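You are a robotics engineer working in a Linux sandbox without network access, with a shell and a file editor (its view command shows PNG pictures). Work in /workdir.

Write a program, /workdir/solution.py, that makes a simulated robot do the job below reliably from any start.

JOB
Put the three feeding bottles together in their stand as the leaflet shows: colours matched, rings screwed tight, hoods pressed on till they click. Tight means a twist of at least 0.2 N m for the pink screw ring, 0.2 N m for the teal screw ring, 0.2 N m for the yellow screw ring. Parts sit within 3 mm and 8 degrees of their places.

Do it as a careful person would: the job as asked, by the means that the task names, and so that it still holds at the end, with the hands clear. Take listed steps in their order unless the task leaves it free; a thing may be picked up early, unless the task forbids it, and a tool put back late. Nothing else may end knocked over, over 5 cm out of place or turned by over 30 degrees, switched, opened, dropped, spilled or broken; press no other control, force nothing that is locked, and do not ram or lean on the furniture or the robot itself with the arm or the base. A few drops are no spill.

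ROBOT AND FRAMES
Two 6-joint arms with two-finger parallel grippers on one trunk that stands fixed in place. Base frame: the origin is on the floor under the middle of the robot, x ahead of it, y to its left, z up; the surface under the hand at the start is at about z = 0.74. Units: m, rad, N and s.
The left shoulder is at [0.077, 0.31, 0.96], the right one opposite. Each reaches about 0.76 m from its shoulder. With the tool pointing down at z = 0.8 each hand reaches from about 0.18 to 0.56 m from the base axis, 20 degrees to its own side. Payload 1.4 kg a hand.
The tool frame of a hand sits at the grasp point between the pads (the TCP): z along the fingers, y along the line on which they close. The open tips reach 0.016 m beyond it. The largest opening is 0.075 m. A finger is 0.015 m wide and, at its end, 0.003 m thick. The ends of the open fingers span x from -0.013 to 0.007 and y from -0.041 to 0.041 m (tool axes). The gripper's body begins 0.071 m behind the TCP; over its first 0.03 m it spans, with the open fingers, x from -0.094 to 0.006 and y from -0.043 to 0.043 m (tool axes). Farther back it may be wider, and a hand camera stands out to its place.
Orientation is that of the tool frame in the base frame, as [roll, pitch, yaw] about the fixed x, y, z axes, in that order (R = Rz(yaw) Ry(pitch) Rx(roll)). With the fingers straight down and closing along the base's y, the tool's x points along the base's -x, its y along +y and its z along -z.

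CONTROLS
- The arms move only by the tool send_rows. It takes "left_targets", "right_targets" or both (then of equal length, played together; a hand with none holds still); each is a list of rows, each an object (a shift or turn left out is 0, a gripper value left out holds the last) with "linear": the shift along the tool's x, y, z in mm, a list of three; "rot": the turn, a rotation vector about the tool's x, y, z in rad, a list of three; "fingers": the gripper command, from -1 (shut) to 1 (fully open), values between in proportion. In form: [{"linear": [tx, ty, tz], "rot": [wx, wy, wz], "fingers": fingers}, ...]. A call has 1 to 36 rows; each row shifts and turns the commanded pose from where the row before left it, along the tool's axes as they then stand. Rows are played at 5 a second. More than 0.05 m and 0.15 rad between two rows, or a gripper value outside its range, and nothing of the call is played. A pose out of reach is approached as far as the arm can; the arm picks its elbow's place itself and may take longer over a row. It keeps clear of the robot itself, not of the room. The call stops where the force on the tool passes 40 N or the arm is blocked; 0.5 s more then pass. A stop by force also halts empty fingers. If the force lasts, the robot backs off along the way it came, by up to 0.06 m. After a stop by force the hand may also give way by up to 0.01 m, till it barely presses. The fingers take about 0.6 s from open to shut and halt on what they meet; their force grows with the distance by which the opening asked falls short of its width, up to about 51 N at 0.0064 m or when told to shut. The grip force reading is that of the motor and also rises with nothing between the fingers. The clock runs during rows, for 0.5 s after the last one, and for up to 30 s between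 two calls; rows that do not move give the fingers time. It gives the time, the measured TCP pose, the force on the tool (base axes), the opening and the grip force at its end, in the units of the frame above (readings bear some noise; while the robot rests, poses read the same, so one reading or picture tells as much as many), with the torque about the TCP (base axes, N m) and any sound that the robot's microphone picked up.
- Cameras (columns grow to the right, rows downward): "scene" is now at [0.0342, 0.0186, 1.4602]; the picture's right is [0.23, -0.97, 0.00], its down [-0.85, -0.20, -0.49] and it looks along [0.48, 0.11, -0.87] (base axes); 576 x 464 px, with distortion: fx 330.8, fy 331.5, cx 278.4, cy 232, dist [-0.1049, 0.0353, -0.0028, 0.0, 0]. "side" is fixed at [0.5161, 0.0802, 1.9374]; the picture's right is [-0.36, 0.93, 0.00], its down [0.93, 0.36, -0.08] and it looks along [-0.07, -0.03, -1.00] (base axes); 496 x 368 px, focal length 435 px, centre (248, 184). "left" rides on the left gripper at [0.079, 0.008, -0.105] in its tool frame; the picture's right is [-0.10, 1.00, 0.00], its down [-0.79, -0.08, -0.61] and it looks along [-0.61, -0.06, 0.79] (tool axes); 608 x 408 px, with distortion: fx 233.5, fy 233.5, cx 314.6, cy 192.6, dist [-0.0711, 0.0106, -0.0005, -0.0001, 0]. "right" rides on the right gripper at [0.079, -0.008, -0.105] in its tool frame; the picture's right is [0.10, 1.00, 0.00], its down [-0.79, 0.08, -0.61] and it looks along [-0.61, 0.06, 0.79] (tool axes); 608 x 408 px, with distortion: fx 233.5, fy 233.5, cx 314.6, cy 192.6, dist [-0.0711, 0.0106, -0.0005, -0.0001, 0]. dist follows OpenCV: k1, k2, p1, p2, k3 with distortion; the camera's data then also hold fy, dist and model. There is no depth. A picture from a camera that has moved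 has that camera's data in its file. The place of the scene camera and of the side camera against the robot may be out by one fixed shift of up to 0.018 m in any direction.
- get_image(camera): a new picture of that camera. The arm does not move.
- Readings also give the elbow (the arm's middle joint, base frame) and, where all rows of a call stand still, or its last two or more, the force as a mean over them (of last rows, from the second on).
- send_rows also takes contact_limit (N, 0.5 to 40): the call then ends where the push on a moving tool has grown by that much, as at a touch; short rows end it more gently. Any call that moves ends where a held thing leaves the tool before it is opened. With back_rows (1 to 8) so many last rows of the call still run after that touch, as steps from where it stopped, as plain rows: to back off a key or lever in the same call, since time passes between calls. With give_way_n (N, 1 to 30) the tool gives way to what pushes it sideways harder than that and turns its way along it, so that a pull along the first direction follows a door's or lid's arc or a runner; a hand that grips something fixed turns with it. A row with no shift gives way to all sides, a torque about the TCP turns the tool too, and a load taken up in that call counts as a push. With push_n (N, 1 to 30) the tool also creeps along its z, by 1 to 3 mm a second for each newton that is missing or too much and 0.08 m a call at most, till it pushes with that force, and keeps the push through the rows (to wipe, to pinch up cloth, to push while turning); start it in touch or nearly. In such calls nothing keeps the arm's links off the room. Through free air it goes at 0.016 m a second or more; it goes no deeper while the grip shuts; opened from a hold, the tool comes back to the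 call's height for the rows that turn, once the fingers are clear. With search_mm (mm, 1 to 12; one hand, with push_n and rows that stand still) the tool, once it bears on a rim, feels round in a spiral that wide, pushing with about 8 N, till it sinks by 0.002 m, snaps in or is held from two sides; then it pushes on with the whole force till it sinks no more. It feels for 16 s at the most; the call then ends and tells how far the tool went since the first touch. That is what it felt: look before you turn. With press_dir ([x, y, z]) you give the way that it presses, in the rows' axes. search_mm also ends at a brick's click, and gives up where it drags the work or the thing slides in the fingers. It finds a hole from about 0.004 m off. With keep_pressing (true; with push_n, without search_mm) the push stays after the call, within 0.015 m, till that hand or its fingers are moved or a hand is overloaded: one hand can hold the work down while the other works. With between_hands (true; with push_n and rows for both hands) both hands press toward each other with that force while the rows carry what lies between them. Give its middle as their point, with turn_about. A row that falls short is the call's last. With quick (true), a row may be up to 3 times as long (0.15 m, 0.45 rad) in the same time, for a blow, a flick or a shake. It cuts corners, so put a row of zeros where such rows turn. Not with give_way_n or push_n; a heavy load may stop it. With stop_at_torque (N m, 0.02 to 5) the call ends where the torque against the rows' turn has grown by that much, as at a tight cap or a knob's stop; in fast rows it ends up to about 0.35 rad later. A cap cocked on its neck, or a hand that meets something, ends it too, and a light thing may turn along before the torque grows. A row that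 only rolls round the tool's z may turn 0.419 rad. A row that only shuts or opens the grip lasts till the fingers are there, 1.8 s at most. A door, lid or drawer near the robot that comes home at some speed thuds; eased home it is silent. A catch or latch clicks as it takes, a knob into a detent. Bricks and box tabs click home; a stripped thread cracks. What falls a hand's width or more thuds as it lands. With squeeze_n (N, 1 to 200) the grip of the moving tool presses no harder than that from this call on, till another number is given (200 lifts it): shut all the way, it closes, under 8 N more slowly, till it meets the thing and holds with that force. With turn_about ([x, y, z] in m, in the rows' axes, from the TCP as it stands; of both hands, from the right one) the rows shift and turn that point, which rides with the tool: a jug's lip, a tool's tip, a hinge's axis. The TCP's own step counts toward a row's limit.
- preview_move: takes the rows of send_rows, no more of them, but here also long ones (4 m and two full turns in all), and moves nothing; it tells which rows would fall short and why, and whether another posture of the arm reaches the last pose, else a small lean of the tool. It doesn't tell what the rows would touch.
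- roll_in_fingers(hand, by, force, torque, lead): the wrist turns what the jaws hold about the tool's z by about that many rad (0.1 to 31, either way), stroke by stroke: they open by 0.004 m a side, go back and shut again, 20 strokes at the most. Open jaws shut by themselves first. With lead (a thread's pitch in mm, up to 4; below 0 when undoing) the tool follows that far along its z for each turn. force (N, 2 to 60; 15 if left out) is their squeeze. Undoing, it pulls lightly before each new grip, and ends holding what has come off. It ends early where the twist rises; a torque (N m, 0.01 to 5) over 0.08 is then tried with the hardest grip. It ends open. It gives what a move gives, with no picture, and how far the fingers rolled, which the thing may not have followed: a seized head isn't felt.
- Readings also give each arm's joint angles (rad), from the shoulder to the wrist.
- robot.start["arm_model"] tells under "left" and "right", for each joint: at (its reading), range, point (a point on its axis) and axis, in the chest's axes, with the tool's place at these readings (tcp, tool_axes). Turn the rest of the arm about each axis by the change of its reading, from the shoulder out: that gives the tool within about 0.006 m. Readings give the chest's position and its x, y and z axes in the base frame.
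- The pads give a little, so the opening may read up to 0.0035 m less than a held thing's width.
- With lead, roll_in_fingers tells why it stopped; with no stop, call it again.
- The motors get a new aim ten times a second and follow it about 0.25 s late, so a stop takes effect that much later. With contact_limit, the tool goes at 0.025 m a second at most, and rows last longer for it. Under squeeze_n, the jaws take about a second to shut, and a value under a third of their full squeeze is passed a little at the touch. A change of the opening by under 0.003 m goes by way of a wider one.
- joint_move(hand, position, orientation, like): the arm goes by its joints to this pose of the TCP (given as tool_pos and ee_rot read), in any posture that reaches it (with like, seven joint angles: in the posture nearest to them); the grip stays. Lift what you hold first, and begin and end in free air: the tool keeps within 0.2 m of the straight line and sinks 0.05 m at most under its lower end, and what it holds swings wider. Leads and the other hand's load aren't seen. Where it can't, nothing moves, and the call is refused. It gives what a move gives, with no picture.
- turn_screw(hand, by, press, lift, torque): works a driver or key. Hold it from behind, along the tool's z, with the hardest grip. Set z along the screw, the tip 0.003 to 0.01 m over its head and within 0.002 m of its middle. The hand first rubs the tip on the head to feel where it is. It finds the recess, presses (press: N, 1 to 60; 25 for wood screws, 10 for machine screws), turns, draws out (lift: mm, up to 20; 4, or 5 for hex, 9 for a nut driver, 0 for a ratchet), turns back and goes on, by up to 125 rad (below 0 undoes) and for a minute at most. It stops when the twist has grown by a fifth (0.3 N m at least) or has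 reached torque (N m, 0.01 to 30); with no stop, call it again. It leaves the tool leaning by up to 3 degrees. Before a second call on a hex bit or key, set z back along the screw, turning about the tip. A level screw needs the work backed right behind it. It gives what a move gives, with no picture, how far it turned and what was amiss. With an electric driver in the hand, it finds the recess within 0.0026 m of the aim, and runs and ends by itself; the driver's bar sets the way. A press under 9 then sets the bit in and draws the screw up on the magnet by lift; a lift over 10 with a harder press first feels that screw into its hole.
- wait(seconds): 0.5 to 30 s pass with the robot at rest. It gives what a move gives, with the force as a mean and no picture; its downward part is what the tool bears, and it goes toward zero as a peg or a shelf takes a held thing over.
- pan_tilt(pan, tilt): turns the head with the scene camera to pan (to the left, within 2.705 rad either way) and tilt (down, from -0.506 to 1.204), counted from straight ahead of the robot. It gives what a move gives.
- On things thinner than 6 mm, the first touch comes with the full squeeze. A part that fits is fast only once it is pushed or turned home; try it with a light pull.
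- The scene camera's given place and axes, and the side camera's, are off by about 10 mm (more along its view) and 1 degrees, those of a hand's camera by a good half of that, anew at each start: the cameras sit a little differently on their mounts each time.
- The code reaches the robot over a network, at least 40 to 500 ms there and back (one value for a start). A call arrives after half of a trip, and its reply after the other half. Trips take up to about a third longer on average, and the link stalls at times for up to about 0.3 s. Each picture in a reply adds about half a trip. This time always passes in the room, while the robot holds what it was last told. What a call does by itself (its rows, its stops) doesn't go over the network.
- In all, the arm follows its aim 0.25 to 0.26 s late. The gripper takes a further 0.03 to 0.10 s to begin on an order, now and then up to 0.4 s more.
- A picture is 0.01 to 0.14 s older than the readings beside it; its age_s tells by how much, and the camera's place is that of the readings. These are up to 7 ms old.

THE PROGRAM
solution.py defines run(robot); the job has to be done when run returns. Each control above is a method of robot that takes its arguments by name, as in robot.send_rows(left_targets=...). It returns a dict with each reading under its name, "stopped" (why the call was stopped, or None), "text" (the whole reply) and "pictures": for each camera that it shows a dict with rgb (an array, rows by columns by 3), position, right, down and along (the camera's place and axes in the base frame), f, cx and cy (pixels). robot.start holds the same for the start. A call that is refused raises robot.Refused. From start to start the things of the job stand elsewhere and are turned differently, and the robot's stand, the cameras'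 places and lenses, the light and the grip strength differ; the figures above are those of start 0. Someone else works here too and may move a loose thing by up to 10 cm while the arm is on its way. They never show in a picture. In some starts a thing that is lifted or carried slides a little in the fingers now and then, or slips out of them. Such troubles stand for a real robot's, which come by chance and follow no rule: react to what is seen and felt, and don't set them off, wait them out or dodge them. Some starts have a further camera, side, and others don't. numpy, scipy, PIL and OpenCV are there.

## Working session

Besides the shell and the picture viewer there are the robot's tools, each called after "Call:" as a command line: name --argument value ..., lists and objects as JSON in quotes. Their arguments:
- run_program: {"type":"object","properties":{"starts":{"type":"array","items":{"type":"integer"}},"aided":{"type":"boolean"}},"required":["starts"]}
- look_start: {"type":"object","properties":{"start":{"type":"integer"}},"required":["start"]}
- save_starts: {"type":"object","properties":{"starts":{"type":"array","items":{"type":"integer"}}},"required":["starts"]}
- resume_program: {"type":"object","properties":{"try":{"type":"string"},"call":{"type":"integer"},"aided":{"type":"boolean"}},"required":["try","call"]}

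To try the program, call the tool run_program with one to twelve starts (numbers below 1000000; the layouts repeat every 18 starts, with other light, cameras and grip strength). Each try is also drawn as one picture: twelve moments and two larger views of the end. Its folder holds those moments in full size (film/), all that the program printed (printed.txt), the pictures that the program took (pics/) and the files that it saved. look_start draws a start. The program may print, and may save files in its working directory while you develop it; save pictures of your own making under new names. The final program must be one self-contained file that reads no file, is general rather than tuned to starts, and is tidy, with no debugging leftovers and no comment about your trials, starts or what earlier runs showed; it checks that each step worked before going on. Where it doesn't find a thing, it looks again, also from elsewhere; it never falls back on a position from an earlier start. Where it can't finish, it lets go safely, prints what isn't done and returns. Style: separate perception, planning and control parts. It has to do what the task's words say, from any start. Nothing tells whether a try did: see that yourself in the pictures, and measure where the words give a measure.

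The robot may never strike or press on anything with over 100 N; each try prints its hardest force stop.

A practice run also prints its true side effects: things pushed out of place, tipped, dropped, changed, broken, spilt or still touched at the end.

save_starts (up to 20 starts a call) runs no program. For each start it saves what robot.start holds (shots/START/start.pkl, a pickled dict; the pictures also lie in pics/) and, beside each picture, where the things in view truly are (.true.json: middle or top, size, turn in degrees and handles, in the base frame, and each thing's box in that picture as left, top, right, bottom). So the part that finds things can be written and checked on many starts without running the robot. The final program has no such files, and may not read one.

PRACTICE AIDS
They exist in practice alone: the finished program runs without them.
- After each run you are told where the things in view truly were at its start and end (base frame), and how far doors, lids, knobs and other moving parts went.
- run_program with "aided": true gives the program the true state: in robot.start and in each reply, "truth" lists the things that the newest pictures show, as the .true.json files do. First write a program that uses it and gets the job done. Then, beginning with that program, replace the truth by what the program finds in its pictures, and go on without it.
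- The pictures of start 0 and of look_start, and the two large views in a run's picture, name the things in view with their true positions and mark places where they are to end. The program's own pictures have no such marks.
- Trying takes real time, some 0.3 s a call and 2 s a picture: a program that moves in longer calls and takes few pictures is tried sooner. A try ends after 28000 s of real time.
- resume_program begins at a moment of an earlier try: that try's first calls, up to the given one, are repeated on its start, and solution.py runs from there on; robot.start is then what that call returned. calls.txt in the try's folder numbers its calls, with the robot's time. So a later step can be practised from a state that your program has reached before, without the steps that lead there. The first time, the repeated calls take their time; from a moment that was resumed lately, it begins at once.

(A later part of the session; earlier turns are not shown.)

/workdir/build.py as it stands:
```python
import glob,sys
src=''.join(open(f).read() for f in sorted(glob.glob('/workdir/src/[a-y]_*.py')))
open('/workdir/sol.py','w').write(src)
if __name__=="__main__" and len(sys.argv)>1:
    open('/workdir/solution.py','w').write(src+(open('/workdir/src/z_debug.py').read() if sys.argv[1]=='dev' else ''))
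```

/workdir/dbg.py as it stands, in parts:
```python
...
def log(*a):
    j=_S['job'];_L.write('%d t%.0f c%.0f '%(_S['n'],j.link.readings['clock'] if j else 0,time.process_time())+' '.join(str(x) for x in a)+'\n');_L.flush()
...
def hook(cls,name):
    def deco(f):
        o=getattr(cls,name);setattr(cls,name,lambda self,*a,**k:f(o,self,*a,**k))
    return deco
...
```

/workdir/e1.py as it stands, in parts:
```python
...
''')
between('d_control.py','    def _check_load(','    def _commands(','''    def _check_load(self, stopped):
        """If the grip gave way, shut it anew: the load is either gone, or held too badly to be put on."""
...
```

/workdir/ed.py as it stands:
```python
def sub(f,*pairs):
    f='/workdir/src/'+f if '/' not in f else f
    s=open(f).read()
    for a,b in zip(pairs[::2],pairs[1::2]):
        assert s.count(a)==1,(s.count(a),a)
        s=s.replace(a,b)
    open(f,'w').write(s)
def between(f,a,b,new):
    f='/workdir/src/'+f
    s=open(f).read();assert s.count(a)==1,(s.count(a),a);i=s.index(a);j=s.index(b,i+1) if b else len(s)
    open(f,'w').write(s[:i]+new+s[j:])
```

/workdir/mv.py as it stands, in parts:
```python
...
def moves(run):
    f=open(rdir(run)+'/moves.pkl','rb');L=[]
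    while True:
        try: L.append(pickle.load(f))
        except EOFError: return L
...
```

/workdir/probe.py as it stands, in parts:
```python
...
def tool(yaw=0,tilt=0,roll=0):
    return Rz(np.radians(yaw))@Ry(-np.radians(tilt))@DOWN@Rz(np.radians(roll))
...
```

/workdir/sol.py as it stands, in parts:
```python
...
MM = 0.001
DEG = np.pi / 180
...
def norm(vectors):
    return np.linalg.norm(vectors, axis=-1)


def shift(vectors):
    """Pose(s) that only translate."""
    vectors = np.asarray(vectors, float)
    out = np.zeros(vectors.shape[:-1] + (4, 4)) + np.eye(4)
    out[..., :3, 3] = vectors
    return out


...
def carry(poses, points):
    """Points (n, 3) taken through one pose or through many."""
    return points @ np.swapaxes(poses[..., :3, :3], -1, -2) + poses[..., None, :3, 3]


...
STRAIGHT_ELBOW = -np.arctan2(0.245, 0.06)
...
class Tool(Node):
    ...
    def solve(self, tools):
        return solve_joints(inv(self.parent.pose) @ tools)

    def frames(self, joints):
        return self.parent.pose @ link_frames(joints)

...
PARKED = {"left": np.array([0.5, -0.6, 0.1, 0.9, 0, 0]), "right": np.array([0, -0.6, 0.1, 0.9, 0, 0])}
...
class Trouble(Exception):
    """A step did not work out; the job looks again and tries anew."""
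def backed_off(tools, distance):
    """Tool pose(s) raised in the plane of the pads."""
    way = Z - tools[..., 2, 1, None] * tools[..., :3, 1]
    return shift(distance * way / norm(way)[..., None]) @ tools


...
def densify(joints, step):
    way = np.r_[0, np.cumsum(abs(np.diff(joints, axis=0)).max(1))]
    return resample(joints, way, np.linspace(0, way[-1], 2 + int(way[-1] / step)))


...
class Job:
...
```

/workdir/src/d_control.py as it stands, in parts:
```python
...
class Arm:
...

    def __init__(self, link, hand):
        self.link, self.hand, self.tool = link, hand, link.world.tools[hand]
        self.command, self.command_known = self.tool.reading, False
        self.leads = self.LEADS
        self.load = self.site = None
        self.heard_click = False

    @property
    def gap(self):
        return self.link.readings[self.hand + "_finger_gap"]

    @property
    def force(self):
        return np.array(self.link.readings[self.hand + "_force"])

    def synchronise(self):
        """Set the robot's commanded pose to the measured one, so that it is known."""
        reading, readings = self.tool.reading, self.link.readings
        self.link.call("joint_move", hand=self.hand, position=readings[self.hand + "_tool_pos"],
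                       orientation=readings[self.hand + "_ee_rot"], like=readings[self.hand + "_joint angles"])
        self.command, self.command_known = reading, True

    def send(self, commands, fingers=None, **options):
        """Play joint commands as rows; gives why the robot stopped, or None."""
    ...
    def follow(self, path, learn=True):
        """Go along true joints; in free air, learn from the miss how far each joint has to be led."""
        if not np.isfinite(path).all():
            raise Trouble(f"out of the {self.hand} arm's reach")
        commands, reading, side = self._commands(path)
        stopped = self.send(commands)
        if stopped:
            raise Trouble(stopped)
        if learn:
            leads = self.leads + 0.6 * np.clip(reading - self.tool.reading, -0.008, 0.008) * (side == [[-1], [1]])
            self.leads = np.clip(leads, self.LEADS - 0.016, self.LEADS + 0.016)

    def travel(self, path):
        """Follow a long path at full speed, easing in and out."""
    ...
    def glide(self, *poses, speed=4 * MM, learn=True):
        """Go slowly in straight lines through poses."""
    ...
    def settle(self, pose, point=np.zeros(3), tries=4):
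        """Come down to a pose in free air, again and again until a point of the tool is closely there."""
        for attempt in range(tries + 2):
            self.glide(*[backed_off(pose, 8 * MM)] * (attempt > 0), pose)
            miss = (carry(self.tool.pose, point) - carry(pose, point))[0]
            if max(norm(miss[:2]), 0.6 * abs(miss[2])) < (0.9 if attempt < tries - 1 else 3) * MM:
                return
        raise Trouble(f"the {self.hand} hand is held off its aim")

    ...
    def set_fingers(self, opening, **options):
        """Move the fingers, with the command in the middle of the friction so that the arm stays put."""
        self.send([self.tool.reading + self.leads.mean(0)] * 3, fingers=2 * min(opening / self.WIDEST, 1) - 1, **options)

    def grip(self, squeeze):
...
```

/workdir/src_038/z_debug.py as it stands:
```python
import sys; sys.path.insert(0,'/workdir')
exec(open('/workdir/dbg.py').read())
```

```bash
cd /workdir && sed -n 450,900p src/b_see.py
```

```text
            clear = np.isfinite(depth) & (depth <= cover)
            if colour == self.thing.colour and clear.any():
                self.fill = window.cut(self.picture.classes[colour])[clear].mean()
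            first = np.concatenate([patch.points for patch in patches])
            second = np.concatenate([part for patch in patches for part in (patch.points[1:], patch.points[:1])])
            ends = np.r_[0, np.cumsum(norm(second - first))]
            spacing = max(2.5 * norm(pose[:3, 3]) / self.picture.focal, self.thing.shape.radius / 60)
            along = np.interp(np.arange(0, ends[-1] - 1e-9, spacing), ends, np.arange(len(ends)))
            edge = along.astype(int)
            points = first[edge] + (along - edge)[:, None] * (second - first)[edge]
            seen = carry(pose, points)
            pixels = self.picture.to_pixels(seen)
            tangents = (self.picture.to_pixels(carry(pose, second)) - self.picture.to_pixels(carry(pose, first)))[edge]
            normals = tangents[:, ::-1] * (1, -1) / (norm(tangents)[:, None] + 1e-9)
            keep = np.isinf(pick_pixels(depth, pixels + 1.8 * normals - window.low))
            keep &= pick_pixels(cover, pixels - window.low) > norm(seen)
            alike = np.less(*(window.depth([patch for patch in self.others if (patch.colour == colour) == same])
                              for same in (True, False)))
            keep &= ~pick_pixels(alike, pixels + 3 * normals - window.low)
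            if keep.any():
                yield colour, points[keep], pixels[keep], normals[keep]

    def _edges(self, colour, pixels, normals, spreads):
        """Offsets along the normals to the edges at which a colour class ends; NaN where there is none."""
        reach = np.ceil(min(2.5 * spreads.max(), 14)) + 3
        steps = np.arange(-reach - self.fringe, reach + 0.1, 0.5)
        lines = pixels[:, None] + steps[:, None] * normals[:, None]
        slope = norm(np.gradient(sample(self.picture.lab, lines, cv2.INTER_CUBIC), axis=1))
        member = sample(self.picture.classes[colour], lines)
        within = np.maximum(ndimage.maximum_filter1d(member, 5),
                            0.8 * ndimage.maximum_filter1d(member, 5 + 2 * self.fringe, origin=self.fringe))
        ending = within[:, :-6] - ndimage.minimum_filter1d(member, 7)[:, 6:]
        before, here, after, steps = slope[:, 2:-4], slope[:, 3:-3], slope[:, 4:-2], steps[3:-3]
        ending = np.maximum(ending, 0.7 * self.any_edge * ramp(here, 0.3, 0.9))
        score = np.sqrt(here) * ending * ((here >= before) & (here > after) & (ending > 0.3))
        score *= np.exp(-0.25 * (steps / spreads[:, None]) ** 2)
        best = np.arange(len(pixels)), score.argmax(1)
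        fine = 0.25 * (before - after)[best] / np.minimum((before - 2 * here + after)[best], -1e-6)
        return np.where(score[best] > 0.05, steps[best[1]] + fine, np.nan)

    def _refine(self, covariance):
        """Robust Gauss-Newton steps; a seventh unknown takes up blur that swells the whole outline."""
        stiffness = np.pad(inv(self.prior), (0, 1))
        stiffness[6, 6] = 1 / 0.3**2
        for _ in range(6):
            rows, offsets, widest = [], [], 0.0
            for colour, points, pixels, normals in self._outline():
                jacobian = self._pixel_jacobian(points, normals)
                spreads = np.sqrt(((jacobian @ covariance) * jacobian).sum(1) + 1)
                rows.append(np.c_[jacobian, np.ones(len(points))])
                offsets.append(self._edges(colour, pixels, normals, spreads))
                widest = max(widest, np.median(spreads))
            found = np.isfinite(np.concatenate(offsets + [[]]))
            if found.sum() < 10:
                self.support, self.in_view = 0.0, self.in_view * (len(found) > 15)
                return
            rows, state = np.concatenate(rows)[found], np.r_[self.delta, 0]
            targets = np.concatenate(offsets)[found] + rows @ state
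            for scale in (2 * widest, widest, widest / 2, 0.6):
                weights = 1 / (1 + ((targets - rows @ state) / scale) ** 2) / self.EDGE_NOISE**2
                system, pull = rows.T @ (rows * weights[:, None]), rows.T @ (weights * targets)
                state = np.linalg.solve(system + stiffness, pull)
            moved = abs(rows[:, :6] @ (state[:6] - self.delta)).max()
            self.delta, covariance = state[:6], covariance / 5
            self.support = (abs(targets - rows @ state) < 1.0).sum() / len(found)
            if moved < 0.7:
                break
        share = system[:6, 6] / (system[6, 6] + stiffness[6, 6])
        information, pull = system[:6, :6] - np.outer(share, system[6, :6]), pull[:6] - share * pull[6]
        misjudged_range = 0.015 * np.r_[inv(self.start)[:3, 3], 0, 0, 0] * (self.thing.kind not in ("stand", "gripper"))
        model_error = np.diag(self.MODEL_ERROR * self.ROUGHNESS.get(self.thing.kind, 1)) ** 2
        soften = inv(np.eye(6) + information @ (model_error + np.outer(misjudged_range, misjudged_range)))
        self.information, self.pull = soften @ information, soften @ pull
        likely = np.linalg.solve(self.information + stiffness[:6, :6], self.pull)
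        self.surprise = likely @ stiffness[:6, :6] @ likely


# ======================================================================================
# Perception: the world
# ======================================================================================

def stated_pose(data):
    """The pose of a camera as its picture states it."""
    pose = shift(data["position"])
    pose[:3, :3] = Rotation.from_matrix(np.c_[data["right"], data["down"], data["along"]]).as_matrix()
    return pose


def read_tool(readings, hand):
    """The pose of a tool as its motors read it, from the arm's base."""
    pose = shift(np.array(readings[hand + "_tool_pos"]) - ARM_BASE[hand])
    pose[:3, :3] = Rotation.from_euler("xyz", readings[hand + "_ee_rot"]).as_matrix()
    return pose


Guess = namedtuple("Guess", "gain kind pose rest")
Sighting = namedtuple("Sighting", "picture others pose")


class World:
    """All that is believed about the table, the things on it and the robot's true poses."""

    def __init__(self):
        self.belief = Filter()
        self.tools = {hand: Tool(self.belief, hand) for hand in HANDS}
        self.grippers = {hand: Thing(self.belief, "gripper", "dark") for hand in HANDS}
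        for hand in HANDS:
            self.grippers[hand].place(self.tools[hand], np.eye(4), 0, 0)
        self.cameras = {}
        self.table = None
        self.leaflet = Thing(self.belief, "leaflet", "white")
        self.stand = Thing(self.belief, "stand", "white")
        self.trays = [Thing(self.belief, kind, "grey") for kind in ("tube tray", "post tray")]
        self.parts = [Thing(self.belief, kind, {"straw": "blue", "teat": "white"}.get(kind, colour))
                      for kind in STEPS for colour in COLOURS]
        self.things = [self.leaflet, self.stand] + self.trays + self.parts

    def part(self, kind, colour):
        return next(part for part in self.parts if (part.kind, part.colour) == (kind, colour))

    def well(self, colour):
        """The pose of a bottle that stands in the well of a colour."""
        return self.stand.pose @ shift(np.r_[np.array(WELLS[colour]) * MM, BOTTLE_IN_WELL])

    def seat(self, kind, colour):
        """Where a part comes to rest when it is put on, before it is screwed or pressed home."""
        if kind == "bottle":
            return self.well(colour)
        bottle = self.part("bottle", colour)
        below = bottle.pose if bottle.parent is self.stand else self.well(colour)
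        height = {"ring": RING_ON_THREAD, "hood": HOOD_ON_RING}.get(kind, SEATS[kind])
        return shift(below[:3, 3] + height * Z) @ spin(Z, yaw_of(self.stand.pose))

    def parts_at(self, pose):
        """The parts that have been put into the well below a pose."""
        return [part for part in self.parts if part.rides_on(self.stand) and norm((part.position - pose[:3, 3])[:2]) < 0.03]

    def covered(self, thing):
        cover = {"straw": "teat", "teat": "hood", "ring": "hood"}.get(thing.kind)
        return thing.rides_on(self.stand) and any(part.kind == cover for part in self.parts_at(thing.pose))

    def follow(self, readings):
        for hand in HANDS:
            joints = solve_joints(read_tool(readings, hand))
            if np.isfinite(joints).all():
                self.tools[hand].follow(joints)
            self.grippers[hand].shape = gripper_shape(round(readings[hand + "_finger_gap"] / MM * 2) / 2)

    def develop(self, name, data):
        """Make a picture of what a camera gave; its first one tells how the camera is mounted."""
        if name not in self.cameras:
            self.cameras[name] = Camera(self.belief)
            if name in HANDS:
                tool = self.tools[name]
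                read = shift(ARM_BASE[name]) @ link_frames(tool.reading)[-1]
                self.cameras[name].place(tool, inv(read) @ stated_pose(data), 5, 0.7)
            else:
                self.cameras[name].place(None, stated_pose(data), 14, 1.2)
        picture = Picture(data, self.cameras[name])
        self.cameras[name].picture = picture.extract(())
        return picture

    def backdrop(self, picture, leave_out, near=None):
        """Patches of the known things; with near, only of those in about the same line of sight."""
        to_camera, patches = inv(picture.camera.pose), []
        for other in self.things + list(self.grippers.values()):
            if other.known and other not in leave_out:
                seen = to_camera @ other.pose
                if near is not None:
                    a, b = seen[:3, 3], (to_camera @ near.pose)[:3, 3]
                    if norm(a / norm(a) - b / norm(b)) > other.shape.radius / norm(a) + near.shape.radius / norm(b) + 0.1:
                        continue
                patches += sketch(picture, other.shape, other.colour, seen)
        return patches

    def fit(self, picture, thing, slack=0.0):
        """Fit a thing, with more doubt about its pose if slack is given; also gives how the filter's errors move it."""
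        jacobian = adjoint(inv(thing.pose)) @ (thing.motion() - picture.camera.motion())
        prior = jacobian @ self.belief.covariance @ jacobian.T + slack
        roam = np.any(slack) and thing.parent is not None
        return Fit(picture, thing, self.backdrop(picture, [thing], thing), prior, roam), jacobian

    def measure(self, picture, thing, slack=0.0, rival=None):
        """Fit a thing and take the fit in if it is good and beats its rival; gives the better of the two."""
        fit, jacobian = self.fit(picture, thing, slack)
        if not fit.beats(rival):
            return rival or fit
        thing.loosen(slack)
        self.belief.update(jacobian, fit.information, fit.pull)
        thing.misses, thing.times_seen = 0, thing.times_seen + 1
        if thing.parent is None:
            colours = [piece.colour or thing.colour for piece in thing.shape.pieces] + ["grey edge"] * (thing in self.trays)
            sighting = Sighting(picture.extract(colours), fit.others, inv(picture.camera.pose) @ thing.pose)
            thing.sightings = thing.sightings[-3:] + [sighting]
        return fit

    def seen_askew(self, picture, part):
        """Whether a part is seen at its seat, and the pose in which it is seen if it lies askew there."""
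        straight = self.measure(picture, part)
        askew = self.fit(picture, part, part.spread((5, 5, 6), (11, 11, 4)))[0]
        if not askew.beats(straight):
            return straight.good, None
        poses = np.array([part.pose, part.pose @ small_move(askew.delta)])
        apart = norm(np.subtract(*picture.project(carry(poses, part.shape.points)))) * norm(askew.start[:3, 3]) / picture.focal
        return True, poses[1] if apart.mean() > 3 * MM else None

    def track(self, picture, leave_out=()):
        """Measure the known things, the largest in the picture first; gives those that were seen."""
        eye = picture.camera.position
        known = sorted((thing for thing in self.things
                        if thing.known and thing not in (self.leaflet, *leave_out) and not self.covered(thing)),
                       key=lambda thing: norm(thing.position - eye) / thing.shape.radius)
        for thing in known:
            if isinstance(thing.parent, Tool):
                thing.loosen(thing.spread((0.3, 0.1, 0.5), 0.5, np.zeros(3)))
        fits = {thing: self.measure(picture, thing) for thing in known}
        for thing in known:
            if (isinstance(thing.parent, Tool) or not fits[thing].good) and fits[thing].in_view > 0.3:
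                fits[thing] = self.measure(picture, thing, self.slack(thing), fits[thing])
            if not fits[thing].good and fits[thing].in_view > 0.6:
                thing.misses += 1
        return {thing for thing in known if fits[thing].good}

    @staticmethod
    def slack(thing):
        """How a thing may have been nudged, or have slid in the fingers, since it was last seen."""
        if isinstance(thing.parent, Tool):
            across = 0.25 if thing.kind in ("bottle", "ring", "hood") else 1
            return thing.spread((4, across, 5), (6 * across, 12, 6 * across), np.zeros(3))
        return thing.spread((4, 4, 0.3), (0, 0, 3)) * (thing.parent is None)

    def find_turn(self, picture, collar):
        """Measure a collar that may have turned any way round its bottle; tells whether it was seen."""
        others, seen = self.backdrop(picture, [collar], collar), inv(picture.camera.pose) @ collar.pose
        turns = spin(Z, np.arange(-90, 90, 6) * DEG)
        gains = [best_shift(picture, own, others, 2)[1] if (own := sketch(picture, collar.shape, collar.colour, seen @ turn))
                 else 0 for turn in turns]
        if max(gains) < 100:
            return False
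        collar.change_axes(turns[np.argmax(gains)])
        return self.measure(picture, collar, collar.spread(0, (0, 0, 4))).good

    def find_table(self, picture):
        """The table top as the rectangle that holds the most wood: its pose and its half sizes."""
        xs, ys = np.arange(0.05, 1.3, 5 * MM), np.arange(-0.9, 1.2, 5 * MM)
        spots = np.stack(np.meshgrid(xs, ys, [TABLE], indexing="ij"), -1)[:, :, 0]
        covered = np.maximum(picture.classes["grey"], picture.classes["white"])
        evidence = (np.maximum(picture.classes["wood"], 0.4 * covered) - 0.5) * picture.valid

        def best_run(values):
            total = np.cumsum(values - 1)
            end = np.argmax(total - np.minimum.accumulate(total))
            return slice(np.argmin(total[:end + 1]), end + 1)

        def rectangle(turn):
            pixels = picture.project(carry(turn, spots))
            wood = sample(evidence, pixels)
            across = best_run(wood[abs(xs - 0.65) < 0.3].sum(0))
            along = best_run(wood[:, across].sum(1))
            corners = np.c_[xs[along][[0, -1]], ys[across][[0, -1]], [TABLE] * 2]
            return wood[along, across].sum(), turn @ shift(corners.mean(0)), np.ptp(corners, axis=0)[:2] / 2

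        self.table = max(map(rectangle, spin(Z, np.arange(-10, 10, 0.5) * DEG)), key=lambda tried: tried[0])[1:]

    def find_leaflet(self, picture):
        """The leaflet is where its lower outline parts white paper from wood."""
        def outline(inset):
            bottom = [(0, y, inset) for y in np.linspace(-200, 200, 16)]
            sides = [(0, side * (211 - inset), z) for side in (-1, 1) for z in np.linspace(10, 140, 8)]
            return carry(LEAFLET_LEAN, np.array(bottom + sides) * MM)

        pose = self.table[0]
        for step, inset in ((15 * MM, 14), (1 * MM, 5)):
            offsets = np.array(list(product(np.arange(-20, 21) * step, np.arange(-20, 21) * step, [0])))
            poses = combine(pose, shift(offsets), spin(Z, np.arange(-4, 5) * inset / 4 * DEG))
            paper = pick_pixels(picture.classes["white"], picture.project(carry(poses, outline(inset))))
            wood = pick_pixels(picture.classes["wood"], picture.project(carry(poses, outline(-inset))))
            scores = (paper * wood).sum(1)
            pose = small_move(np.mean([delta_of(good) for good in poses[scores >= 0.97 * scores.max()]], 0))
        self.leaflet.place(None, pose, 0, 0)

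    def inside_table(self, points):
        """How far points lie inside the edges of the table."""
        pose, half = self.table
        return (half - abs(carry(inv(pose), points)[..., :2])).min(-1)

    def ground(self, point):
        """The height of the surface on which a part at this point would rest."""
        for thing in [self.stand] + self.trays:
            top = thing.shape.pieces[0].points.max(0)
            if thing.known and (abs(carry(inv(thing.pose), point)[0, :2]) < top[:2]).all():
                return TABLE + top[2]
        return TABLE

    def plausible(self, point):
        if self.inside_table(point)[0] < 0 or min(norm((point - base)[:2]) for base in ARM_BASE.values()) > 0.88:
            return False
        behind = carry(inv(self.leaflet.pose), point)[0]
        return behind[0] < -0.005 or abs(behind[1]) > 0.21 + 0.3 * behind[0]

    def over_table(self, picture):
        """The picture with every colour class blanked where it shows neither the table nor what is on it."""
        pose, half = self.table
        top = Shape([slab(*(2 * half / MM + 10), [0, 40], 1)])
        mask = np.zeros(picture.valid.shape, np.float32)
        for patch in sketch(picture, top, None, inv(picture.camera.pose) @ pose):
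            cv2.fillConvexPoly(mask, patch.pixels.astype(np.int32), 1)
        blanked = copy(picture)
        blanked.classes = {colour: member * mask for colour, member in picture.classes.items()}
        return blanked

    def seeds(self, picture, colour, size, others):
        """Pixels in the middle of blobs of a colour that no known thing explains."""
        free = picture.classes[colour] * picture.valid
        for patch in others:
            if patch.colour == colour:
                cv2.fillConvexPoly(free, np.round(patch.pixels).astype(np.int32), 0)
                cv2.polylines(free, [np.round(patch.pixels).astype(np.int32)], True, 0, 4)
        radius = size * picture.focal / (picture.camera.position[2] - TABLE + 0.1)
        step = max(1, int(radius / 3))
        dense = ndimage.gaussian_filter(cv2.blur(free, (step, step))[::step, ::step], radius / step / 2)
        peaks = np.argwhere((dense == ndimage.maximum_filter(dense, int(2 * radius / step) | 1)) & (dense > 0.12))
        peaks = peaks[np.argsort(-dense[tuple(peaks.T)])][:, ::-1] * step
        return list(peaks.astype(float))

    def rests(self, picture, thing, seed):
        """The ways in which a thing seen near a pixel may rest, each with its height if that is not on the ground."""
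        if not thing.may_have_fallen or thing.kind not in STEPS:
            return [(rest, None) for rest in usual_rests(thing.kind)]
        ways = [(rest, None) for rest in RESTS[thing.kind]]
        for seat in (self.seat(thing.kind, colour) for colour in COLOURS):
            point = picture.on_level(seed, seat[2, 3])
            if point is not None and norm(point - seat[:3, 3]) < 0.05 and (thing.kind == "bottle" or self.parts_at(seat)):
                ways.append((PERCHED, seat[2, 3] + 4 * MM))
        return ways

    def guesses(self, picture, thing, seed, others):
        """The best pose near a seed pixel for each way in which the thing may rest."""
        to_camera, shape = inv(picture.camera.pose), thing.shape
        family = [(thing, np.eye(4))] + [(part, inv(thing.pose) @ part.pose) for part in self.parts if part.rides_on(thing)]
        for rest, perch in self.rests(picture, thing, seed):
            leaning = spin(X, rest[0] * DEG)
            lift = -carry(leaning, shape.points)[:, 2].min()

            def attempt(yaw, pixel, reach):
                point = picture.on_level(pixel, perch or TABLE + lift)
                if point is None or self.inside_table(point)[0] < -0.06:
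                    return 0, 0, yaw, pixel, None
                if thing.kind in STEPS and not perch:
                    point = picture.on_level(pixel, self.ground(point) + lift)
                pose = shift(point) @ spin(Z, yaw) @ leaning
                own = [patch for member, offset in family
                       for patch in sketch(picture, member.shape, member.colour, to_camera @ pose @ offset)]
                if not own:
                    return 0, 0, yaw, pixel, None
                pixels = reach * shape.radius * picture.focal / norm(point - picture.camera.position)
                moved, gain, share = best_shift(picture, own, others, int(np.clip(pixels, 2, 60)))
                return gain, share, yaw, pixel + moved, pose

            if rest[0] % 180 or thing is self.stand:
                yaws = np.arange(0, 360, 18)
            else:
                yaws = np.arange(0, 180 if thing.kind == "collar" or thing in self.trays else 1, 15)
            rough = sorted((attempt(yaw * DEG, seed, 0.8) for yaw in yaws), key=lambda tried: -tried[0])
            best = max(rough[:1] + [attempt(yaw, pixel, 0.2) for _, share, yaw, pixel, _ in rough[:4] if share > 0.05],
                       key=lambda tried: tried[0])
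            for turn in (6, 3, 0):
                if best[1] > 0.05:
                    turns = {-turn, 0, turn} if len(yaws) > 1 else {0}
                    best = max((attempt(best[2] + t * DEG, best[3], 0.15) for t in turns), key=lambda tried: tried[0])
            if best[1] > 0.12 and self.plausible(best[4][:3, 3]):
                yield Guess(best[0], thing.kind, best[4], rest)

    def search(self, picture, wanted):
        """Look all over a picture for things; gives those found."""
        found = set()
        for colour in dict.fromkeys(thing.colour for thing in wanted):
            group = [thing for thing in wanted if thing.colour == colour]
            absent = [thing for thing in self.things if any(thing is other or thing.rides_on(other) for other in group)]
            others = self.backdrop(picture, absent)
            kinds = {thing.kind: thing for thing in sorted(group, key=lambda thing: thing.may_have_fallen)}
            size = min(thing.shape.radius for thing in group) * 0.7
            guesses = []
            for seed in self.seeds(picture, colour, size, others)[:25]:
                span = 5 * size * picture.focal / (picture.camera.position[2] - TABLE)
                near = [patch for patch in others
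                        if (patch.pixels.min(0) < seed + span).all() and (patch.pixels.max(0) > seed - span).all()]
                for thing in kinds.values():
                    guesses += self.guesses(picture, thing, seed, near)
            for guess in sorted(guesses, key=lambda guess: -guess.gain):
                away = {thing: norm(thing.position - guess.pose[:3, 3]) if thing.known else 0.11
                        for thing in group if thing.kind == guess.kind and thing not in found}
                free = [thing for thing in away if away[thing] < thing.leeway]
                if free and self.adopt(picture, min(free, key=away.get), guess, set(absent) - found):
                    found.add(min(free, key=away.get))
        return found

    def adopt(self, picture, thing, guess, absent):
        """Move a thing to a guessed pose if that explains more fresh pixels than before and its outline fits."""
        def explained(sighting, pose):
            own = sketch(sighting.picture, thing.shape, thing.colour, sighting.pose @ inv(thing.pose) @ pose)
            return np.array(best_shift(sighting.picture, own, sighting.others, 4)[1:] if own else (0, 0))

        sightings = [Sighting(picture, self.backdrop(picture, absent), inv(picture.camera.pose) @ thing.pose)]
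        close = norm(thing.position - guess.pose[:3, 3]) < 2 * thing.shape.radius
        if thing.misses < 2 and close:
            sightings += thing.sightings
        old, new = (sum(explained(sighting, pose)[0] for sighting in sightings) for pose in (thing.pose, guess.pose))
        taken = any(norm(part.position - guess.pose[:3, 3]) < 0.022 for part in self.parts
                    if part.known and part.parent is None and not part.lost and part is not thing and thing.kind in STEPS)
        if taken or explained(sightings[0], guess.pose)[1] < 0.12 or thing.known and new < 1.05 * old + 10:
            return False
        before = dict(vars(thing)), self.belief.covariance.copy()
        _, tilt_spread, height_spread = guess.rest
        thing.times_seen *= close
        thing.place(None, guess.pose, (20, 20, height_spread), (tilt_spread, tilt_spread, 8))
        if self.measure(picture, thing).good:
            return True
        vars(thing).update(before[0])
        self.belief.covariance = before[1]
        return False

    @staticmethod
    def orient_tray(tray):
        """A tray's outline is the same when turned round; the edges of its fixtures tell which way it stands."""
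        half_turn, votes = spin(Z, np.pi), 0
        for picture, _, pose in tray.sightings:
            for sign, tried in ((1, pose), (-1, pose @ half_turn)):
                votes += sign * sum(pick_pixels(picture.classes["grey edge"], patch.pixels).mean()
                                    for patch in sketch(picture, tray.shape, tray.colour, tried) if not patch.sharp)
        if votes < 0:
            tray.change_axes(half_turn)
            tray.sightings = [sighting._replace(pose=sighting.pose @ half_turn) for sighting in tray.sightings]

    def discover(self, picture, review=()):
        """Search a picture for whatever is lost, large things first, and for better poses of the things under review."""
        found = set()
        for group in ([self.stand], self.trays, self.parts):
            wanted = [thing for thing in group if thing.parent is None and (thing.lost or thing in review)]
            if wanted:
                found |= self.search(self.over_table(picture), wanted)
            if group is self.trays:
                for tray in self.trays:
                    self.orient_tray(tray)
        return found
```

```bash
cd /workdir && cat x1.py; cat dbg.py; cat ed.py; ls; ls runs 2>/dev/null | tail -5
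```

```text
def _run(robot):
    J=Job(robot);a=J.arms['right'];a.synchronise();R=np.random.default_rng(0)
    q=np.array([0,70,-56,0,0,0])*DEG
    a.travel(densify(np.array([a.tool.joints,PARKED['right']]),.025));a.travel(densify(np.array([a.tool.joints,q-[0,.3,0,0,0,0],q]),.025))
    def st():
        j=np.array(a.link.readings['right_joint angles'])[[1,3,4]]-(0,np.pi/2,0)
        return '%s %.1f'%(((j-q[1:4])*1000).round().astype(int),(link_frames(a.tool.reading)[-1]-link_frames(q)[-1])[2,3]*1000)
    def up(h): return solve_joints(shift(h*MM*Z)@link_frames(q)[-1])
    for i in range(15):
        q=np.array([0,74,-54,-8,0,0])*DEG+R.uniform(-1,1,6)*[.05,.03,.08,.05,.2,.3];L=[]
        a.send([up(16)]*2+[up(12),up(8),up(4),q]);L.append(st())
        for k in range(3):
            a.send([[up(.1),q],[up(.1),q]*6,[up(3),up(-3),up(1.5),up(-1.5),up(.5),q,q]][i%3]);L.append(st())
        a.link.call('send_rows',right_targets=[{'fingers':-1+2*(i%2)},{}]);log(i%3,*L,'| f',st())
import sys,resource,time,pickle,os,glob,traceback,json,types
np.set_printoptions(suppress=True,linewidth=220,precision=1)
CFG=json.load(open('/workdir/cfg.json'))
_L=open('log.txt','w');_S=dict(n=0,truth={},job=None,pic=0);os.makedirs('ov',exist_ok=True);os.makedirs('st',exist_ok=True);os.makedirs('tk',exist_ok=True)
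def log(*a):
    j=_S['job'];_L.write('%d t%.0f c%.0f '%(_S['n'],j.link.readings['clock'] if j else 0,time.process_time())+' '.join(str(x) for x in a)+'\n');_L.flush()
def print(*a): log('PRINT',*a,*[f.name for f in traceback.extract_tb(sys.exc_info()[2]) if f.name not in('_','<lambda>','work','assemble')])
def tname(t):
    k=t['name'].split()[-1];c=t['name'].split()[0];return k,(c if c in COLOURS else None)
def tru(p):
    T=[t for t in _S['truth'] if tname(t)[0]==p.kind and tname(t)[1] in(None,p.colour)]
    if not T: return '-'
    t=min(T,key=lambda t:norm(p.position-t['centre']));return 'true %s y%d t%d'%((np.array(t['centre'])*1000).round().astype(int),t['yaw'],t['tilt'])
def desc(p): return '%s %s y%d t%d %s'%(p,p.position*1000,yaw_of(p.pose)/DEG,round(tilt_of(p.pose)/DEG),tru(p))
def hook(cls,name):
    def deco(f):
        o=getattr(cls,name);setattr(cls,name,lambda self,*a,**k:f(o,self,*a,**k))
    return deco
@hook(Link,'call')
def _(o,s,c,**k):
    _S['n']+=1;r=o(s,c,**k)
    if r.get('truth'):
        _S['truth']=r['truth'];_moved(r['truth'])
    for d in r['pictures'].values(): _S['data']=dict(d,rgb=cv2.imencode('.png',np.asarray(d['rgb'],np.uint8))[1])
    ex={a:b for a,b in r.items() if a not in s.robot.start and 'allow' not in a and 'mean' not in a and 'so far' not in a and a!='taken' or a=='heard'}
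    if ex: log('   !',ex)
    return r
_K={}
def _moved(T):
    j=_S['job'];held=[a.load for a in j.arms.values() if a.load] if j else []
    for t in T:
        L=_K.setdefault(t['name'],[]);c=np.array(t['centre']);v=lambda t:np.r_[t['centre'],t['tilt']*.0006];many=tname(t)[0] in('straw','teat')
        i=min(range(len(L)),key=lambda i:norm(v(L[i])-v(t))+9*any(u is not t and u['name']==t['name'] and norm(v(u)-v(L[i]))<.003 for u in T),default=None)
        h=any(p.kind==tname(t)[0] and norm(p.position-c)<.02 for p in held)
        if i is None or (many and len(L)<3 and norm(c-L[i]['centre'])>.04 and not h): L.append(t);continue
        if norm(v(L[i])-v(t))>.0035:
            if not h: log('  MOVED',t['name'],*['%s t%d'%((np.array(u['centre'])*1000).round().astype(int),u['tilt']) for u in(L[i],t)],*[f.name for f in traceback.extract_stack() if f.name not in('_','<lambda>','send','follow','_moved')][-3:])
            L[i]=t
def _ov(W,pic,seen):
    im=pic.rgb.copy();tc=inv(pic.camera.pose)
    for t in W.things:
        if not t.known: continue
        P=[p for p in sketch(pic,t.shape,t.colour,tc@t.pose) if p.colour==t.colour];m=np.zeros(im.shape[:2],np.uint8)
        for p in P: cv2.fillConvexPoly(m,(p.pixels*16).astype(np.int32),1,shift=4)
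        e=(m-cv2.erode(m,cv2.getStructuringElement(cv2.MORPH_CROSS,(3,3))))>0;e[::2,::2]=0;e[1::2,1::2]=0;im[e]=(0,0,255) if t in seen else (255,0,0)
    cv2.putText(im,str(_S['n']),(5,20),0,.6,(255,255,255),2);cv2.imwrite('ov/%d.jpg'%_S['n'],im[...,::-1],[1,92])
_F={}
@hook(World,'measure')
def _(o,s,pic,t,*a):
    f=o(s,pic,t,*a);_F[t]=f;return f
@hook(World,'track')
def _(o,s,pic,*a,**k):
    h=[n for n,c in s.cameras.items() if c is pic.camera][0]
    with open('tk/%d.pkl'%_S['n'],'wb') as f: _P(f).dump((s,h,_S['data'],_S['truth']))
    B={h:s.tools[h].position-s.stand.position for h in HANDS};_F.clear();seen=o(s,pic,*a,**k);_ov(s,pic,seen);h=[n for n,c in s.cameras.items() if c is pic.camera][0]
    log('  look',h,len(seen),'d',(s.tools[h].position-s.stand.position-B[h])*1000 if h in HANDS else '','bad',*['%s(%.1f %.2f %.1f %.0f)'%(str(t).replace(' ','_'),f.in_view,f.support,f.fill,f.surprise) for t,f in _F.items() if not f.good and (f.in_view>.6 or isinstance(t.parent,Tool))],*['HELD %s %s'%(t.local[:3,3]*1000,t.local[:3,2]*57.3) for t in s.parts if isinstance(t.parent,Tool)])
    return seen
@hook(World,'discover')
def _(o,s,*a):
    f=o(s,*a)
    if f: log('  found',*([desc(t) for t in f] if len(f)<6 else [len(f)]))
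    return f
@hook(Arm,'settle')
def _(o,s,pose,point=np.zeros(3),**k):
    n=_S['n']
    try: o(s,pose,point,**k)
    finally: log('  settle',_S['n']-n,(carry(s.tool.pose,point)-carry(pose,point))[0]*1000,'F',s.force,desc(s.load) if s.load else '')
@hook(Arm,'glide')
def _(o,s,*P,**k):
    o(s,*P,**k)
    if not k.get('learn',True) and s.load: log('  glide',(s.tool.position-P[-1][:3,3])*1000,'F',s.force,desc(s.load),'gap',s.gap)
@hook(Arm,'grip')
def _(o,s,q):
    p=s.tool.position;o(s,q);log('  grip',s.gap,(s.tool.position-p)*1000)
@hook(Arm,'push')
def _(o,s,P,F,x,**k):
    r=o(s,P,F,x,**k);log('  push',np.array(F[-1]),(s.tool.position-P[-1][:3,3])*1000,'F',s.force,'T',s.link.readings[s.hand+'_wrist_torque'],s.gap);return r
@hook(Job,'close_on')
def _(o,s,arm,p,k):
    T=p.pose@k.grasp;log(' pick',arm.hand,desc(p),'site',SITES[p.kind].index(k.site),'cost %.1f tilt %d incl %d'%(k.cost,180-tilt_of(T)/DEG,np.arcsin(T[2,1])/DEG),(arm.tool.solve(T)/DEG).round());o(s,arm,p,k)
@hook(Job,'put_on')
def _(o,s,arm,c,g):
    p=arm.load;log(' put',g[:3,3]*1000,'tilt %d'%(180-tilt_of(g@inv(p.local))/DEG),desc(s.bottles[c]) if p.kind!='bottle' else desc(s.world.stand));o(s,arm,c,g);log(' put done',desc(p))
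@hook(Job,'set_down')
def _(o,s,arm,g):
    p=arm.load;log(' relay',g[:3,3]*1000);o(s,arm,g);log(' relay done',desc(p))
@hook(Job,'grip_to_turn')
def _(o,s,*a):
    r=o(s,*a);log(' stroke',r[0].hand,'%d deg N %.0f tilt %d'%(r[2].angle/DEG,r[2].press,180-tilt_of(r[1])/DEG),r[2].side[:2] if r[2].side.any() else '',tru(a[0]),tru(s.bottles[a[0].colour]));return r
@hook(Job,'twist')
def _(o,s,p,*a):
    r=o(s,p,*a);log(' twisted %.0f'%(r[0]/DEG),r[1:],'before %.0f'%(s.turned[p.colour]/DEG),tru(p),tru(s.bottles[p.colour]),tru(s.world.stand));return r
@hook(Job,'handle_turn')
def _(o,s,c,*a):
    r=o(s,c,*a);log(' handles %.1f'%(r/DEG),tru(s.world.part('collar',c)));return r
class _P(pickle.Pickler):
    def persistent_id(s,o):
        if o is _S['robot']: return ('robot',)
        if isinstance(o,type) and globals().get(o.__name__) is o: return ('class',o.__name__)
        if isinstance(o,Shape):
            for k,v in SHAPES.items():
                if v is o: return ('shape',k)
        if isinstance(o,Picture): return ('pic',o.focal,o.centre,o.size,np.packbits(o.valid))
        if isinstance(o,list) and o and isinstance(o[0],Sighting): return ('empty',)
class _U(pickle.Unpickler):
    def persistent_load(s,i):
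        if i[0]=='pic':
            p=Picture.__new__(Picture);p.focal,p.centre,p.size=i[1:4];p.valid=np.unpackbits(i[4])[:p.size.prod()].reshape(p.size[::-1]).astype(bool);return p
        return _S['robot'] if i[0]=='robot' else globals()[i[1]] if i[0]=='class' else SHAPES[i[1]] if i[0]=='shape' else []
@hook(Job,'next_task')
def _(o,s,*a):
    r=o(s,*a);log('TASK',desc(r[0]),'->',r[1],'MB',resource.getrusage(0).ru_maxrss//1024);return r
@hook(Job,'prepare')
def _(o,s,k,c):
    with open('st/%d.pkl'%_S['n'],'wb') as f: _P(f).dump(s)
    if k==CFG.get('until') or _S['n']>_S['n0']+CFG.get('calls',9999) or os.path.exists('/workdir/STOP'): raise SystemExit
    return o(s,k,c)
@hook(Job,'bring_forward')
def _(o,s,p):
    if not _S['n0']: o(s,p)
@hook(Job,'find')
def _(o,s,T):
    log('FIND',[str(t) for t in T if t.lost]);o(s,T)
@hook(World,'seen_askew')
def _(o,s,pic,p):
    r=o(s,pic,p);_ov(s,pic,[t for t in s.things if t is not p or r[0]]);log(' seat',r[0],'%.2f'%_F[p].support,'' if r[1] is None else 'ASKEW %s t%d'%(r[1][:3,3]*1000,tilt_of(r[1])/DEG),desc(p));return r
_M=open('moves.pkl','wb')
@hook(Arm,'send')
def _(o,s,C,*a,**k):
    b=s.tool.reading,s.command,s.leads.copy()
    try: return o(s,C,*a,**k)
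    finally: pickle.dump((_S['n'],s.hand,[f.name for f in traceback.extract_stack() if f.name not in('_','<lambda>')][-5:],*b,np.array(C),s.tool.reading,s.force),_M);_M.flush()
@hook(Job,'survey')
def _(o,s):
    if _S['n0']: return
    o(s);log('SURVEY missing',[str(t) for t in s.world.things if t.lost])
@hook(Job,'__init__')
def _(o,s,robot):
    log('ENV',{k:v for k,v in os.environ.items() if 'THREAD' in k},cv2.getNumThreads());cv2.setNumThreads(1);_S.update(robot=robot,n0=0);o(s,robot);_S['job']=s;s.TRIES=CFG.get('tries',s.TRIES)
    if robot.start['clock']>1:
        for run_,n in CFG['resume']:
            j=_U(open(glob.glob('/workdir/runs/%s/st/%d.pkl'%(run_,n))[0],'rb')).load()
            if norm(np.array(j.link.readings['left_tool_pos'])-robot.start['left_tool_pos'])<.005 and os.getcwd().split('_')[-1]==run_.split('_')[-1]:
                vars(s).update(vars(j));s.TRIES=CFG.get('tries',8);_S['n']=_S['n0']=n;s.link.readings=robot.start;s.world.follow(robot.start);break
        else: log('NO RESUME');raise SystemExit
_run=run
def run(robot):
    try: _run(robot)
    except SystemExit: pass
    except Exception: log('CRASH',traceback.format_exc())
    log('END')
if CFG.get('exp'): exec(open('/workdir/'+CFG['exp']).read())
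def sub(f,*pairs):
    f='/workdir/src/'+f if '/' not in f else f
    s=open(f).read()
    for a,b in zip(pairs[::2],pairs[1::2]):
        assert s.count(a)==1,(s.count(a),a)
        s=s.replace(a,b)
    open(f,'w').write(s)
def between(f,a,b,new):
    f='/workdir/src/'+f
    s=open(f).read();assert s.count(a)==1,(s.count(a),a);i=s.index(a);j=s.index(b,i+1) if b else len(s)
    open(f,'w').write(s[:i]+new+s[j:])
__pycache__
all10.sh
ba0.pkl
ba14.pkl
build.py
cal.py
cfg.json
dbg.py
dv.py
e1.py
e2.py
ed.py
ex.py
fallback_038.py
fit0.pkl
fit14.pkl
geo.py
kin.py
lg.sh
m1.py
m2.py
m3.py
m4.py
m5.py
m6.py
m7.py
m8.py
m9.py
mock.py
mont.py
mv.py
off.py
par.sh
par2.sh
pics
pp.py
probe.py
ps.py
runs
scr.py
sh.py
shots
sm.sh
sol.py
solution.py
src
src_035
src_036
src_038
start0
t1.py
t10.py
t11.py
t12.py
t13.py
t14.py
t15.py
t16.py
t17.py
t18.py
t19.py
t2.py
t20.py
t21.py
t22.py
t23.py
t24.py
t3.py
t30.py
t31.py
t32.py
t33.py
t34.py
t35.py
t36.py
t37.py
t38.py
t39.py
t4.py
t40.py
t41.py
t42.py
t43.py
t44.py
t45.py
t46.py
t47.py
t5.py
t6.py
t7.py
t8.py
t9.py
th.pkl
tk.py
tr.py
v
x1.py
041_start61
041_start62
041_start63
042_start62
043_start69
```

```bash
cd /workdir && cp -r src src_039 && cat > e3.py <<'EOF'
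from ed import *
sub('d_control.py',
'''    @property
    def force(self):
        return np.array(self.link.readings[self.hand + "_force"])
''','''    @property
    def stretched(self):
        """With its elbow nearly straight, the arm comes to rest a little elsewhere after every row that moves."""
        return self.tool.reading[2] - STRAIGHT_ELBOW < 0.62
''',
'''        if learn:
            leads''','''        if learn and not self.stretched:
            leads''',
'''        self.send([self.tool.reading + self.leads.mean(0)] * 3, fingers=2 * min(opening / self.WIDEST, 1) - 1, **options)
''','''        command = self.command if self.stretched else self.tool.reading + self.leads.mean(0)
        self.send([command] * 3, fingers=2 * min(opening / self.WIDEST, 1) - 1, **options)
''')
between('d_control.py','''        for attempt in range(tries + 2):''','''        raise Trouble(f"the {self.hand} hand is held''','''        allowance = np.zeros(3)
        for attempt, tolerance in enumerate([0.9] * (tries - 1) + [1.5, 2, 2.5] * self.stretched + [3] * 3):
            aim = shift(allowance) @ pose
            self.glide(*[backed_off(aim, 8 * MM)] * (attempt > 0), aim)
            miss = (carry(self.tool.pose, point) - carry(pose, point))[0]
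            if max(norm(miss[:2]), 0.6 * abs(miss[2])) < tolerance * MM:
                return
            if attempt > 0 or self.stretched:
                allowance = np.clip(allowance - 0.5 * miss, -5 * MM, 5 * MM)
''')
sub('/workdir/dbg.py',"def hook(cls,name):","Arm.force=property(lambda s:np.array(s.link.readings[s.hand+'_force']))\ndef hook(cls,name):")
EOF
python3 e3.py && cat > x2.py <<'EOF'
def _run(robot):
    J=Job(robot);a=J.arms['right'];a.synchronise();R=np.random.default_rng(0)
    q=np.array([0,70,-56,0,0,0])*DEG
    a.travel(densify(np.array([a.tool.joints,PARKED['right']]),.025))
    for i in range(16):
        q=np.array([0,72,-38-i*1.6,-8,0,0])*DEG+R.uniform(-1,1,6)*[.1,.03,0,.05,.2,.3];P=a.tool.frames(q)[-1]
        a.travel(densify(np.array([a.tool.joints,q-[0,.3,-.3,0,0,0],a.tool.solve(backed_off(P,.03))]),.025));log('elbow',q[2]/DEG)
        try:
            a.settle(backed_off(P,.016),tries=2);a.settle(P,tries=3);p=a.tool.position;a.set_fingers(.075*(i%2));log('   fingers',(a.tool.position-P[:3,3])*1000)
        except Trouble as e: log(e)
EOF
echo '{"exp":"x2.py"}' > cfg.json && python3 build.py dev
```

```text
(no output)
```

Call:
run_program --starts '[62,69]' --aided true

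```text
start 62: the program ran to its end; ended at 10 s after 3 calls; force stops 0; side effects: none; picture: runs/044_start62/film.png
truly, at the start (base frame, m): white bottle stand middle [0.549, 0.138, 0.754], turned -89.0 degrees; pink feeding bottle middle [0.53, 0.39, 0.806], turned -90.0 degrees; pink handle collar middle [0.643, 0.568, 0.769], turned -141.0 degrees; vent straw middle [0.721, -0.315, 0.753], turned 29.0 degrees; teat middle [0.405, 0.018, 0.76], turned 17.0 degrees; teal feeding bottle middle [0.436, 0.451, 0.806], turned 128.0 degrees; teal handle collar middle [0.789, 0.441, 0.767], turned 157.0 degrees; vent straw middle [0.681, -0.21, 0.756], turned 73.0 degrees; teat middle [0.338, -0.199, 0.76], turned -174.0 degrees; yellow feeding bottle middle [0.448, 0.27, 0.802], turned 164.0 degrees; yellow handle collar middle [0.53, 0.507, 0.775], turned -90.0 degrees; vent straw middle [0.602, -0.256, 0.757], turned -63.0 degrees; teat middle [0.492, -0.311, 0.764], turned -90.0 degrees; pink screw ring middle [0.412, -0.311, 0.754], turned -90.0 degrees; pink teat hood middle [0.409, -0.405, 0.766], turned -121.0 degrees; teal screw ring middle [0.404, 0.13, 0.75], turned 173.0 degrees
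truly, at the end (base frame, m): white bottle stand middle [0.549, 0.138, 0.754], turned -89.0 degrees; pink feeding bottle middle [0.53, 0.39, 0.806], turned -90.0 degrees; pink handle collar middle [0.643, 0.568, 0.769], turned -141.0 degrees; vent straw middle [0.721, -0.315, 0.753], turned 29.0 degrees; teat middle [0.405, 0.018, 0.76], turned 17.0 degrees; teal feeding bottle middle [0.436, 0.451, 0.806], turned 128.0 degrees; teal handle collar middle [0.789, 0.441, 0.767], turned 157.0 degrees; vent straw middle [0.681, -0.21, 0.756], turned 73.0 degrees; teat middle [0.338, -0.199, 0.76], turned -174.0 degrees; yellow feeding bottle middle [0.448, 0.27, 0.802], turned 164.0 degrees; yellow handle collar middle [0.53, 0.507, 0.775], turned -90.0 degrees; vent straw middle [0.602, -0.256, 0.757], turned -63.0 degrees; teat middle [0.492, -0.311, 0.764], turned -90.0 degrees; pink screw ring middle [0.412, -0.311, 0.754], turned -90.0 degrees; pink teat hood middle [0.409, -0.405, 0.766], turned -121.0 degrees; teal screw ring middle [0.404, 0.13, 0.75], turned 173.0 degrees

start 69: the program ran to its end; ended at 10 s after 3 calls; force stops 0; side effects: none; picture: runs/044_start69/film.png
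truly, at the start (base frame, m): white bottle stand middle [0.455, 0.175, 0.754], turned -90.0 degrees; pink feeding bottle middle [0.43, 0.44, 0.806], turned -90.0 degrees; pink handle collar middle [0.574, 0.624, 0.767], turned -50.0 degrees; vent straw middle [0.477, -0.323, 0.753], turned 66.0 degrees; teat middle [0.748, -0.087, 0.76], turned 116.0 degrees; teal feeding bottle middle [0.331, 0.304, 0.802], turned -161.0 degrees; teal handle collar middle [0.413, 0.627, 0.769], turned -105.0 degrees; vent straw middle [0.288, 0.004, 0.753], turned -76.0 degrees; teat middle [0.412, -0.173, 0.764], turned -90.0 degrees; yellow feeding bottle middle [0.338, 0.44, 0.806], turned -90.0 degrees; yellow handle collar middle [0.555, 0.34, 0.767], turned 91.0 degrees; vent straw middle [0.755, -0.111, 0.753], turned -110.0 degrees; teat middle [0.241, -0.266, 0.76], turned -122.0 degrees; pink screw ring middle [0.291, -0.375, 0.75], turned -5.0 degrees; pink teat hood middle [0.491, -0.173, 0.77], turned -90.0 degrees; teal screw ring middle [0.302, 0.178, 0.75], turned 10.0 degrees
truly, at the end (base frame, m): white bottle stand middle [0.455, 0.175, 0.754], turned -90.0 degrees; pink feeding bottle middle [0.43, 0.44, 0.806], turned -90.0 degrees; pink handle collar middle [0.574, 0.624, 0.767], turned -50.0 degrees; vent straw middle [0.477, -0.323, 0.753], turned 66.0 degrees; teat middle [0.748, -0.087, 0.76], turned 116.0 degrees; teal feeding bottle middle [0.331, 0.304, 0.802], turned -161.0 degrees; teal handle collar middle [0.413, 0.627, 0.769], turned -105.0 degrees; vent straw middle [0.288, 0.004, 0.753], turned -76.0 degrees; teat middle [0.412, -0.173, 0.764], turned -90.0 degrees; yellow feeding bottle middle [0.338, 0.44, 0.806], turned -90.0 degrees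; yellow handle collar middle [0.555, 0.34, 0.767], turned 91.0 degrees; vent straw middle [0.755, -0.111, 0.753], turned -110.0 degrees; teat middle [0.241, -0.266, 0.76], turned -122.0 degrees; pink screw ring middle [0.291, -0.375, 0.75], turned -5.0 degrees; pink teat hood middle [0.491, -0.173, 0.77], turned -90.0 degrees; teal screw ring middle [0.302, 0.178, 0.75], turned 10.0 degrees
```

```bash
cd /workdir && cat runs/044_start62/log.txt | tail -20
```

```text
0 t0 c0 ENV {'OPENBLAS_NUM_THREADS': '1', 'OMP_NUM_THREADS': '1'} 2
3 t9 c0 elbow -38.0
3 t9 c0   settle 0 [ 0.8 -8.1 15.8] F [-3.9  0.8 -0.1] 
3 t9 c0 CRASH Traceback (most recent call last):
  File "<string>", line 149, in run
  File "<string>", line 9, in _run
  File "<string>", line 18, in <lambda>
  File "<string>", line 67, in _
  File "solution.py", line 1816, in settle
    for attempt, tolerance in enumerate([0.9] * (tries - 1) + [1.5, 2, 2.5] * self.stretched + [3] * 3):
                                                              ~~~~~~~~~~~~~~^~~~~~~~~~~~~~~~
TypeError: can't multiply sequence by non-int of type 'numpy.bool'

3 t9 c0 END
```

```bash
cd /workdir && python3 - <<'EOF'
from ed import *
sub('d_control.py','return self.tool.reading[2] - STRAIGHT_ELBOW < 0.62','return bool(self.tool.reading[2] - STRAIGHT_ELBOW < 0.62)')
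EOF
python3 build.py dev
```

```text
(no output)
```

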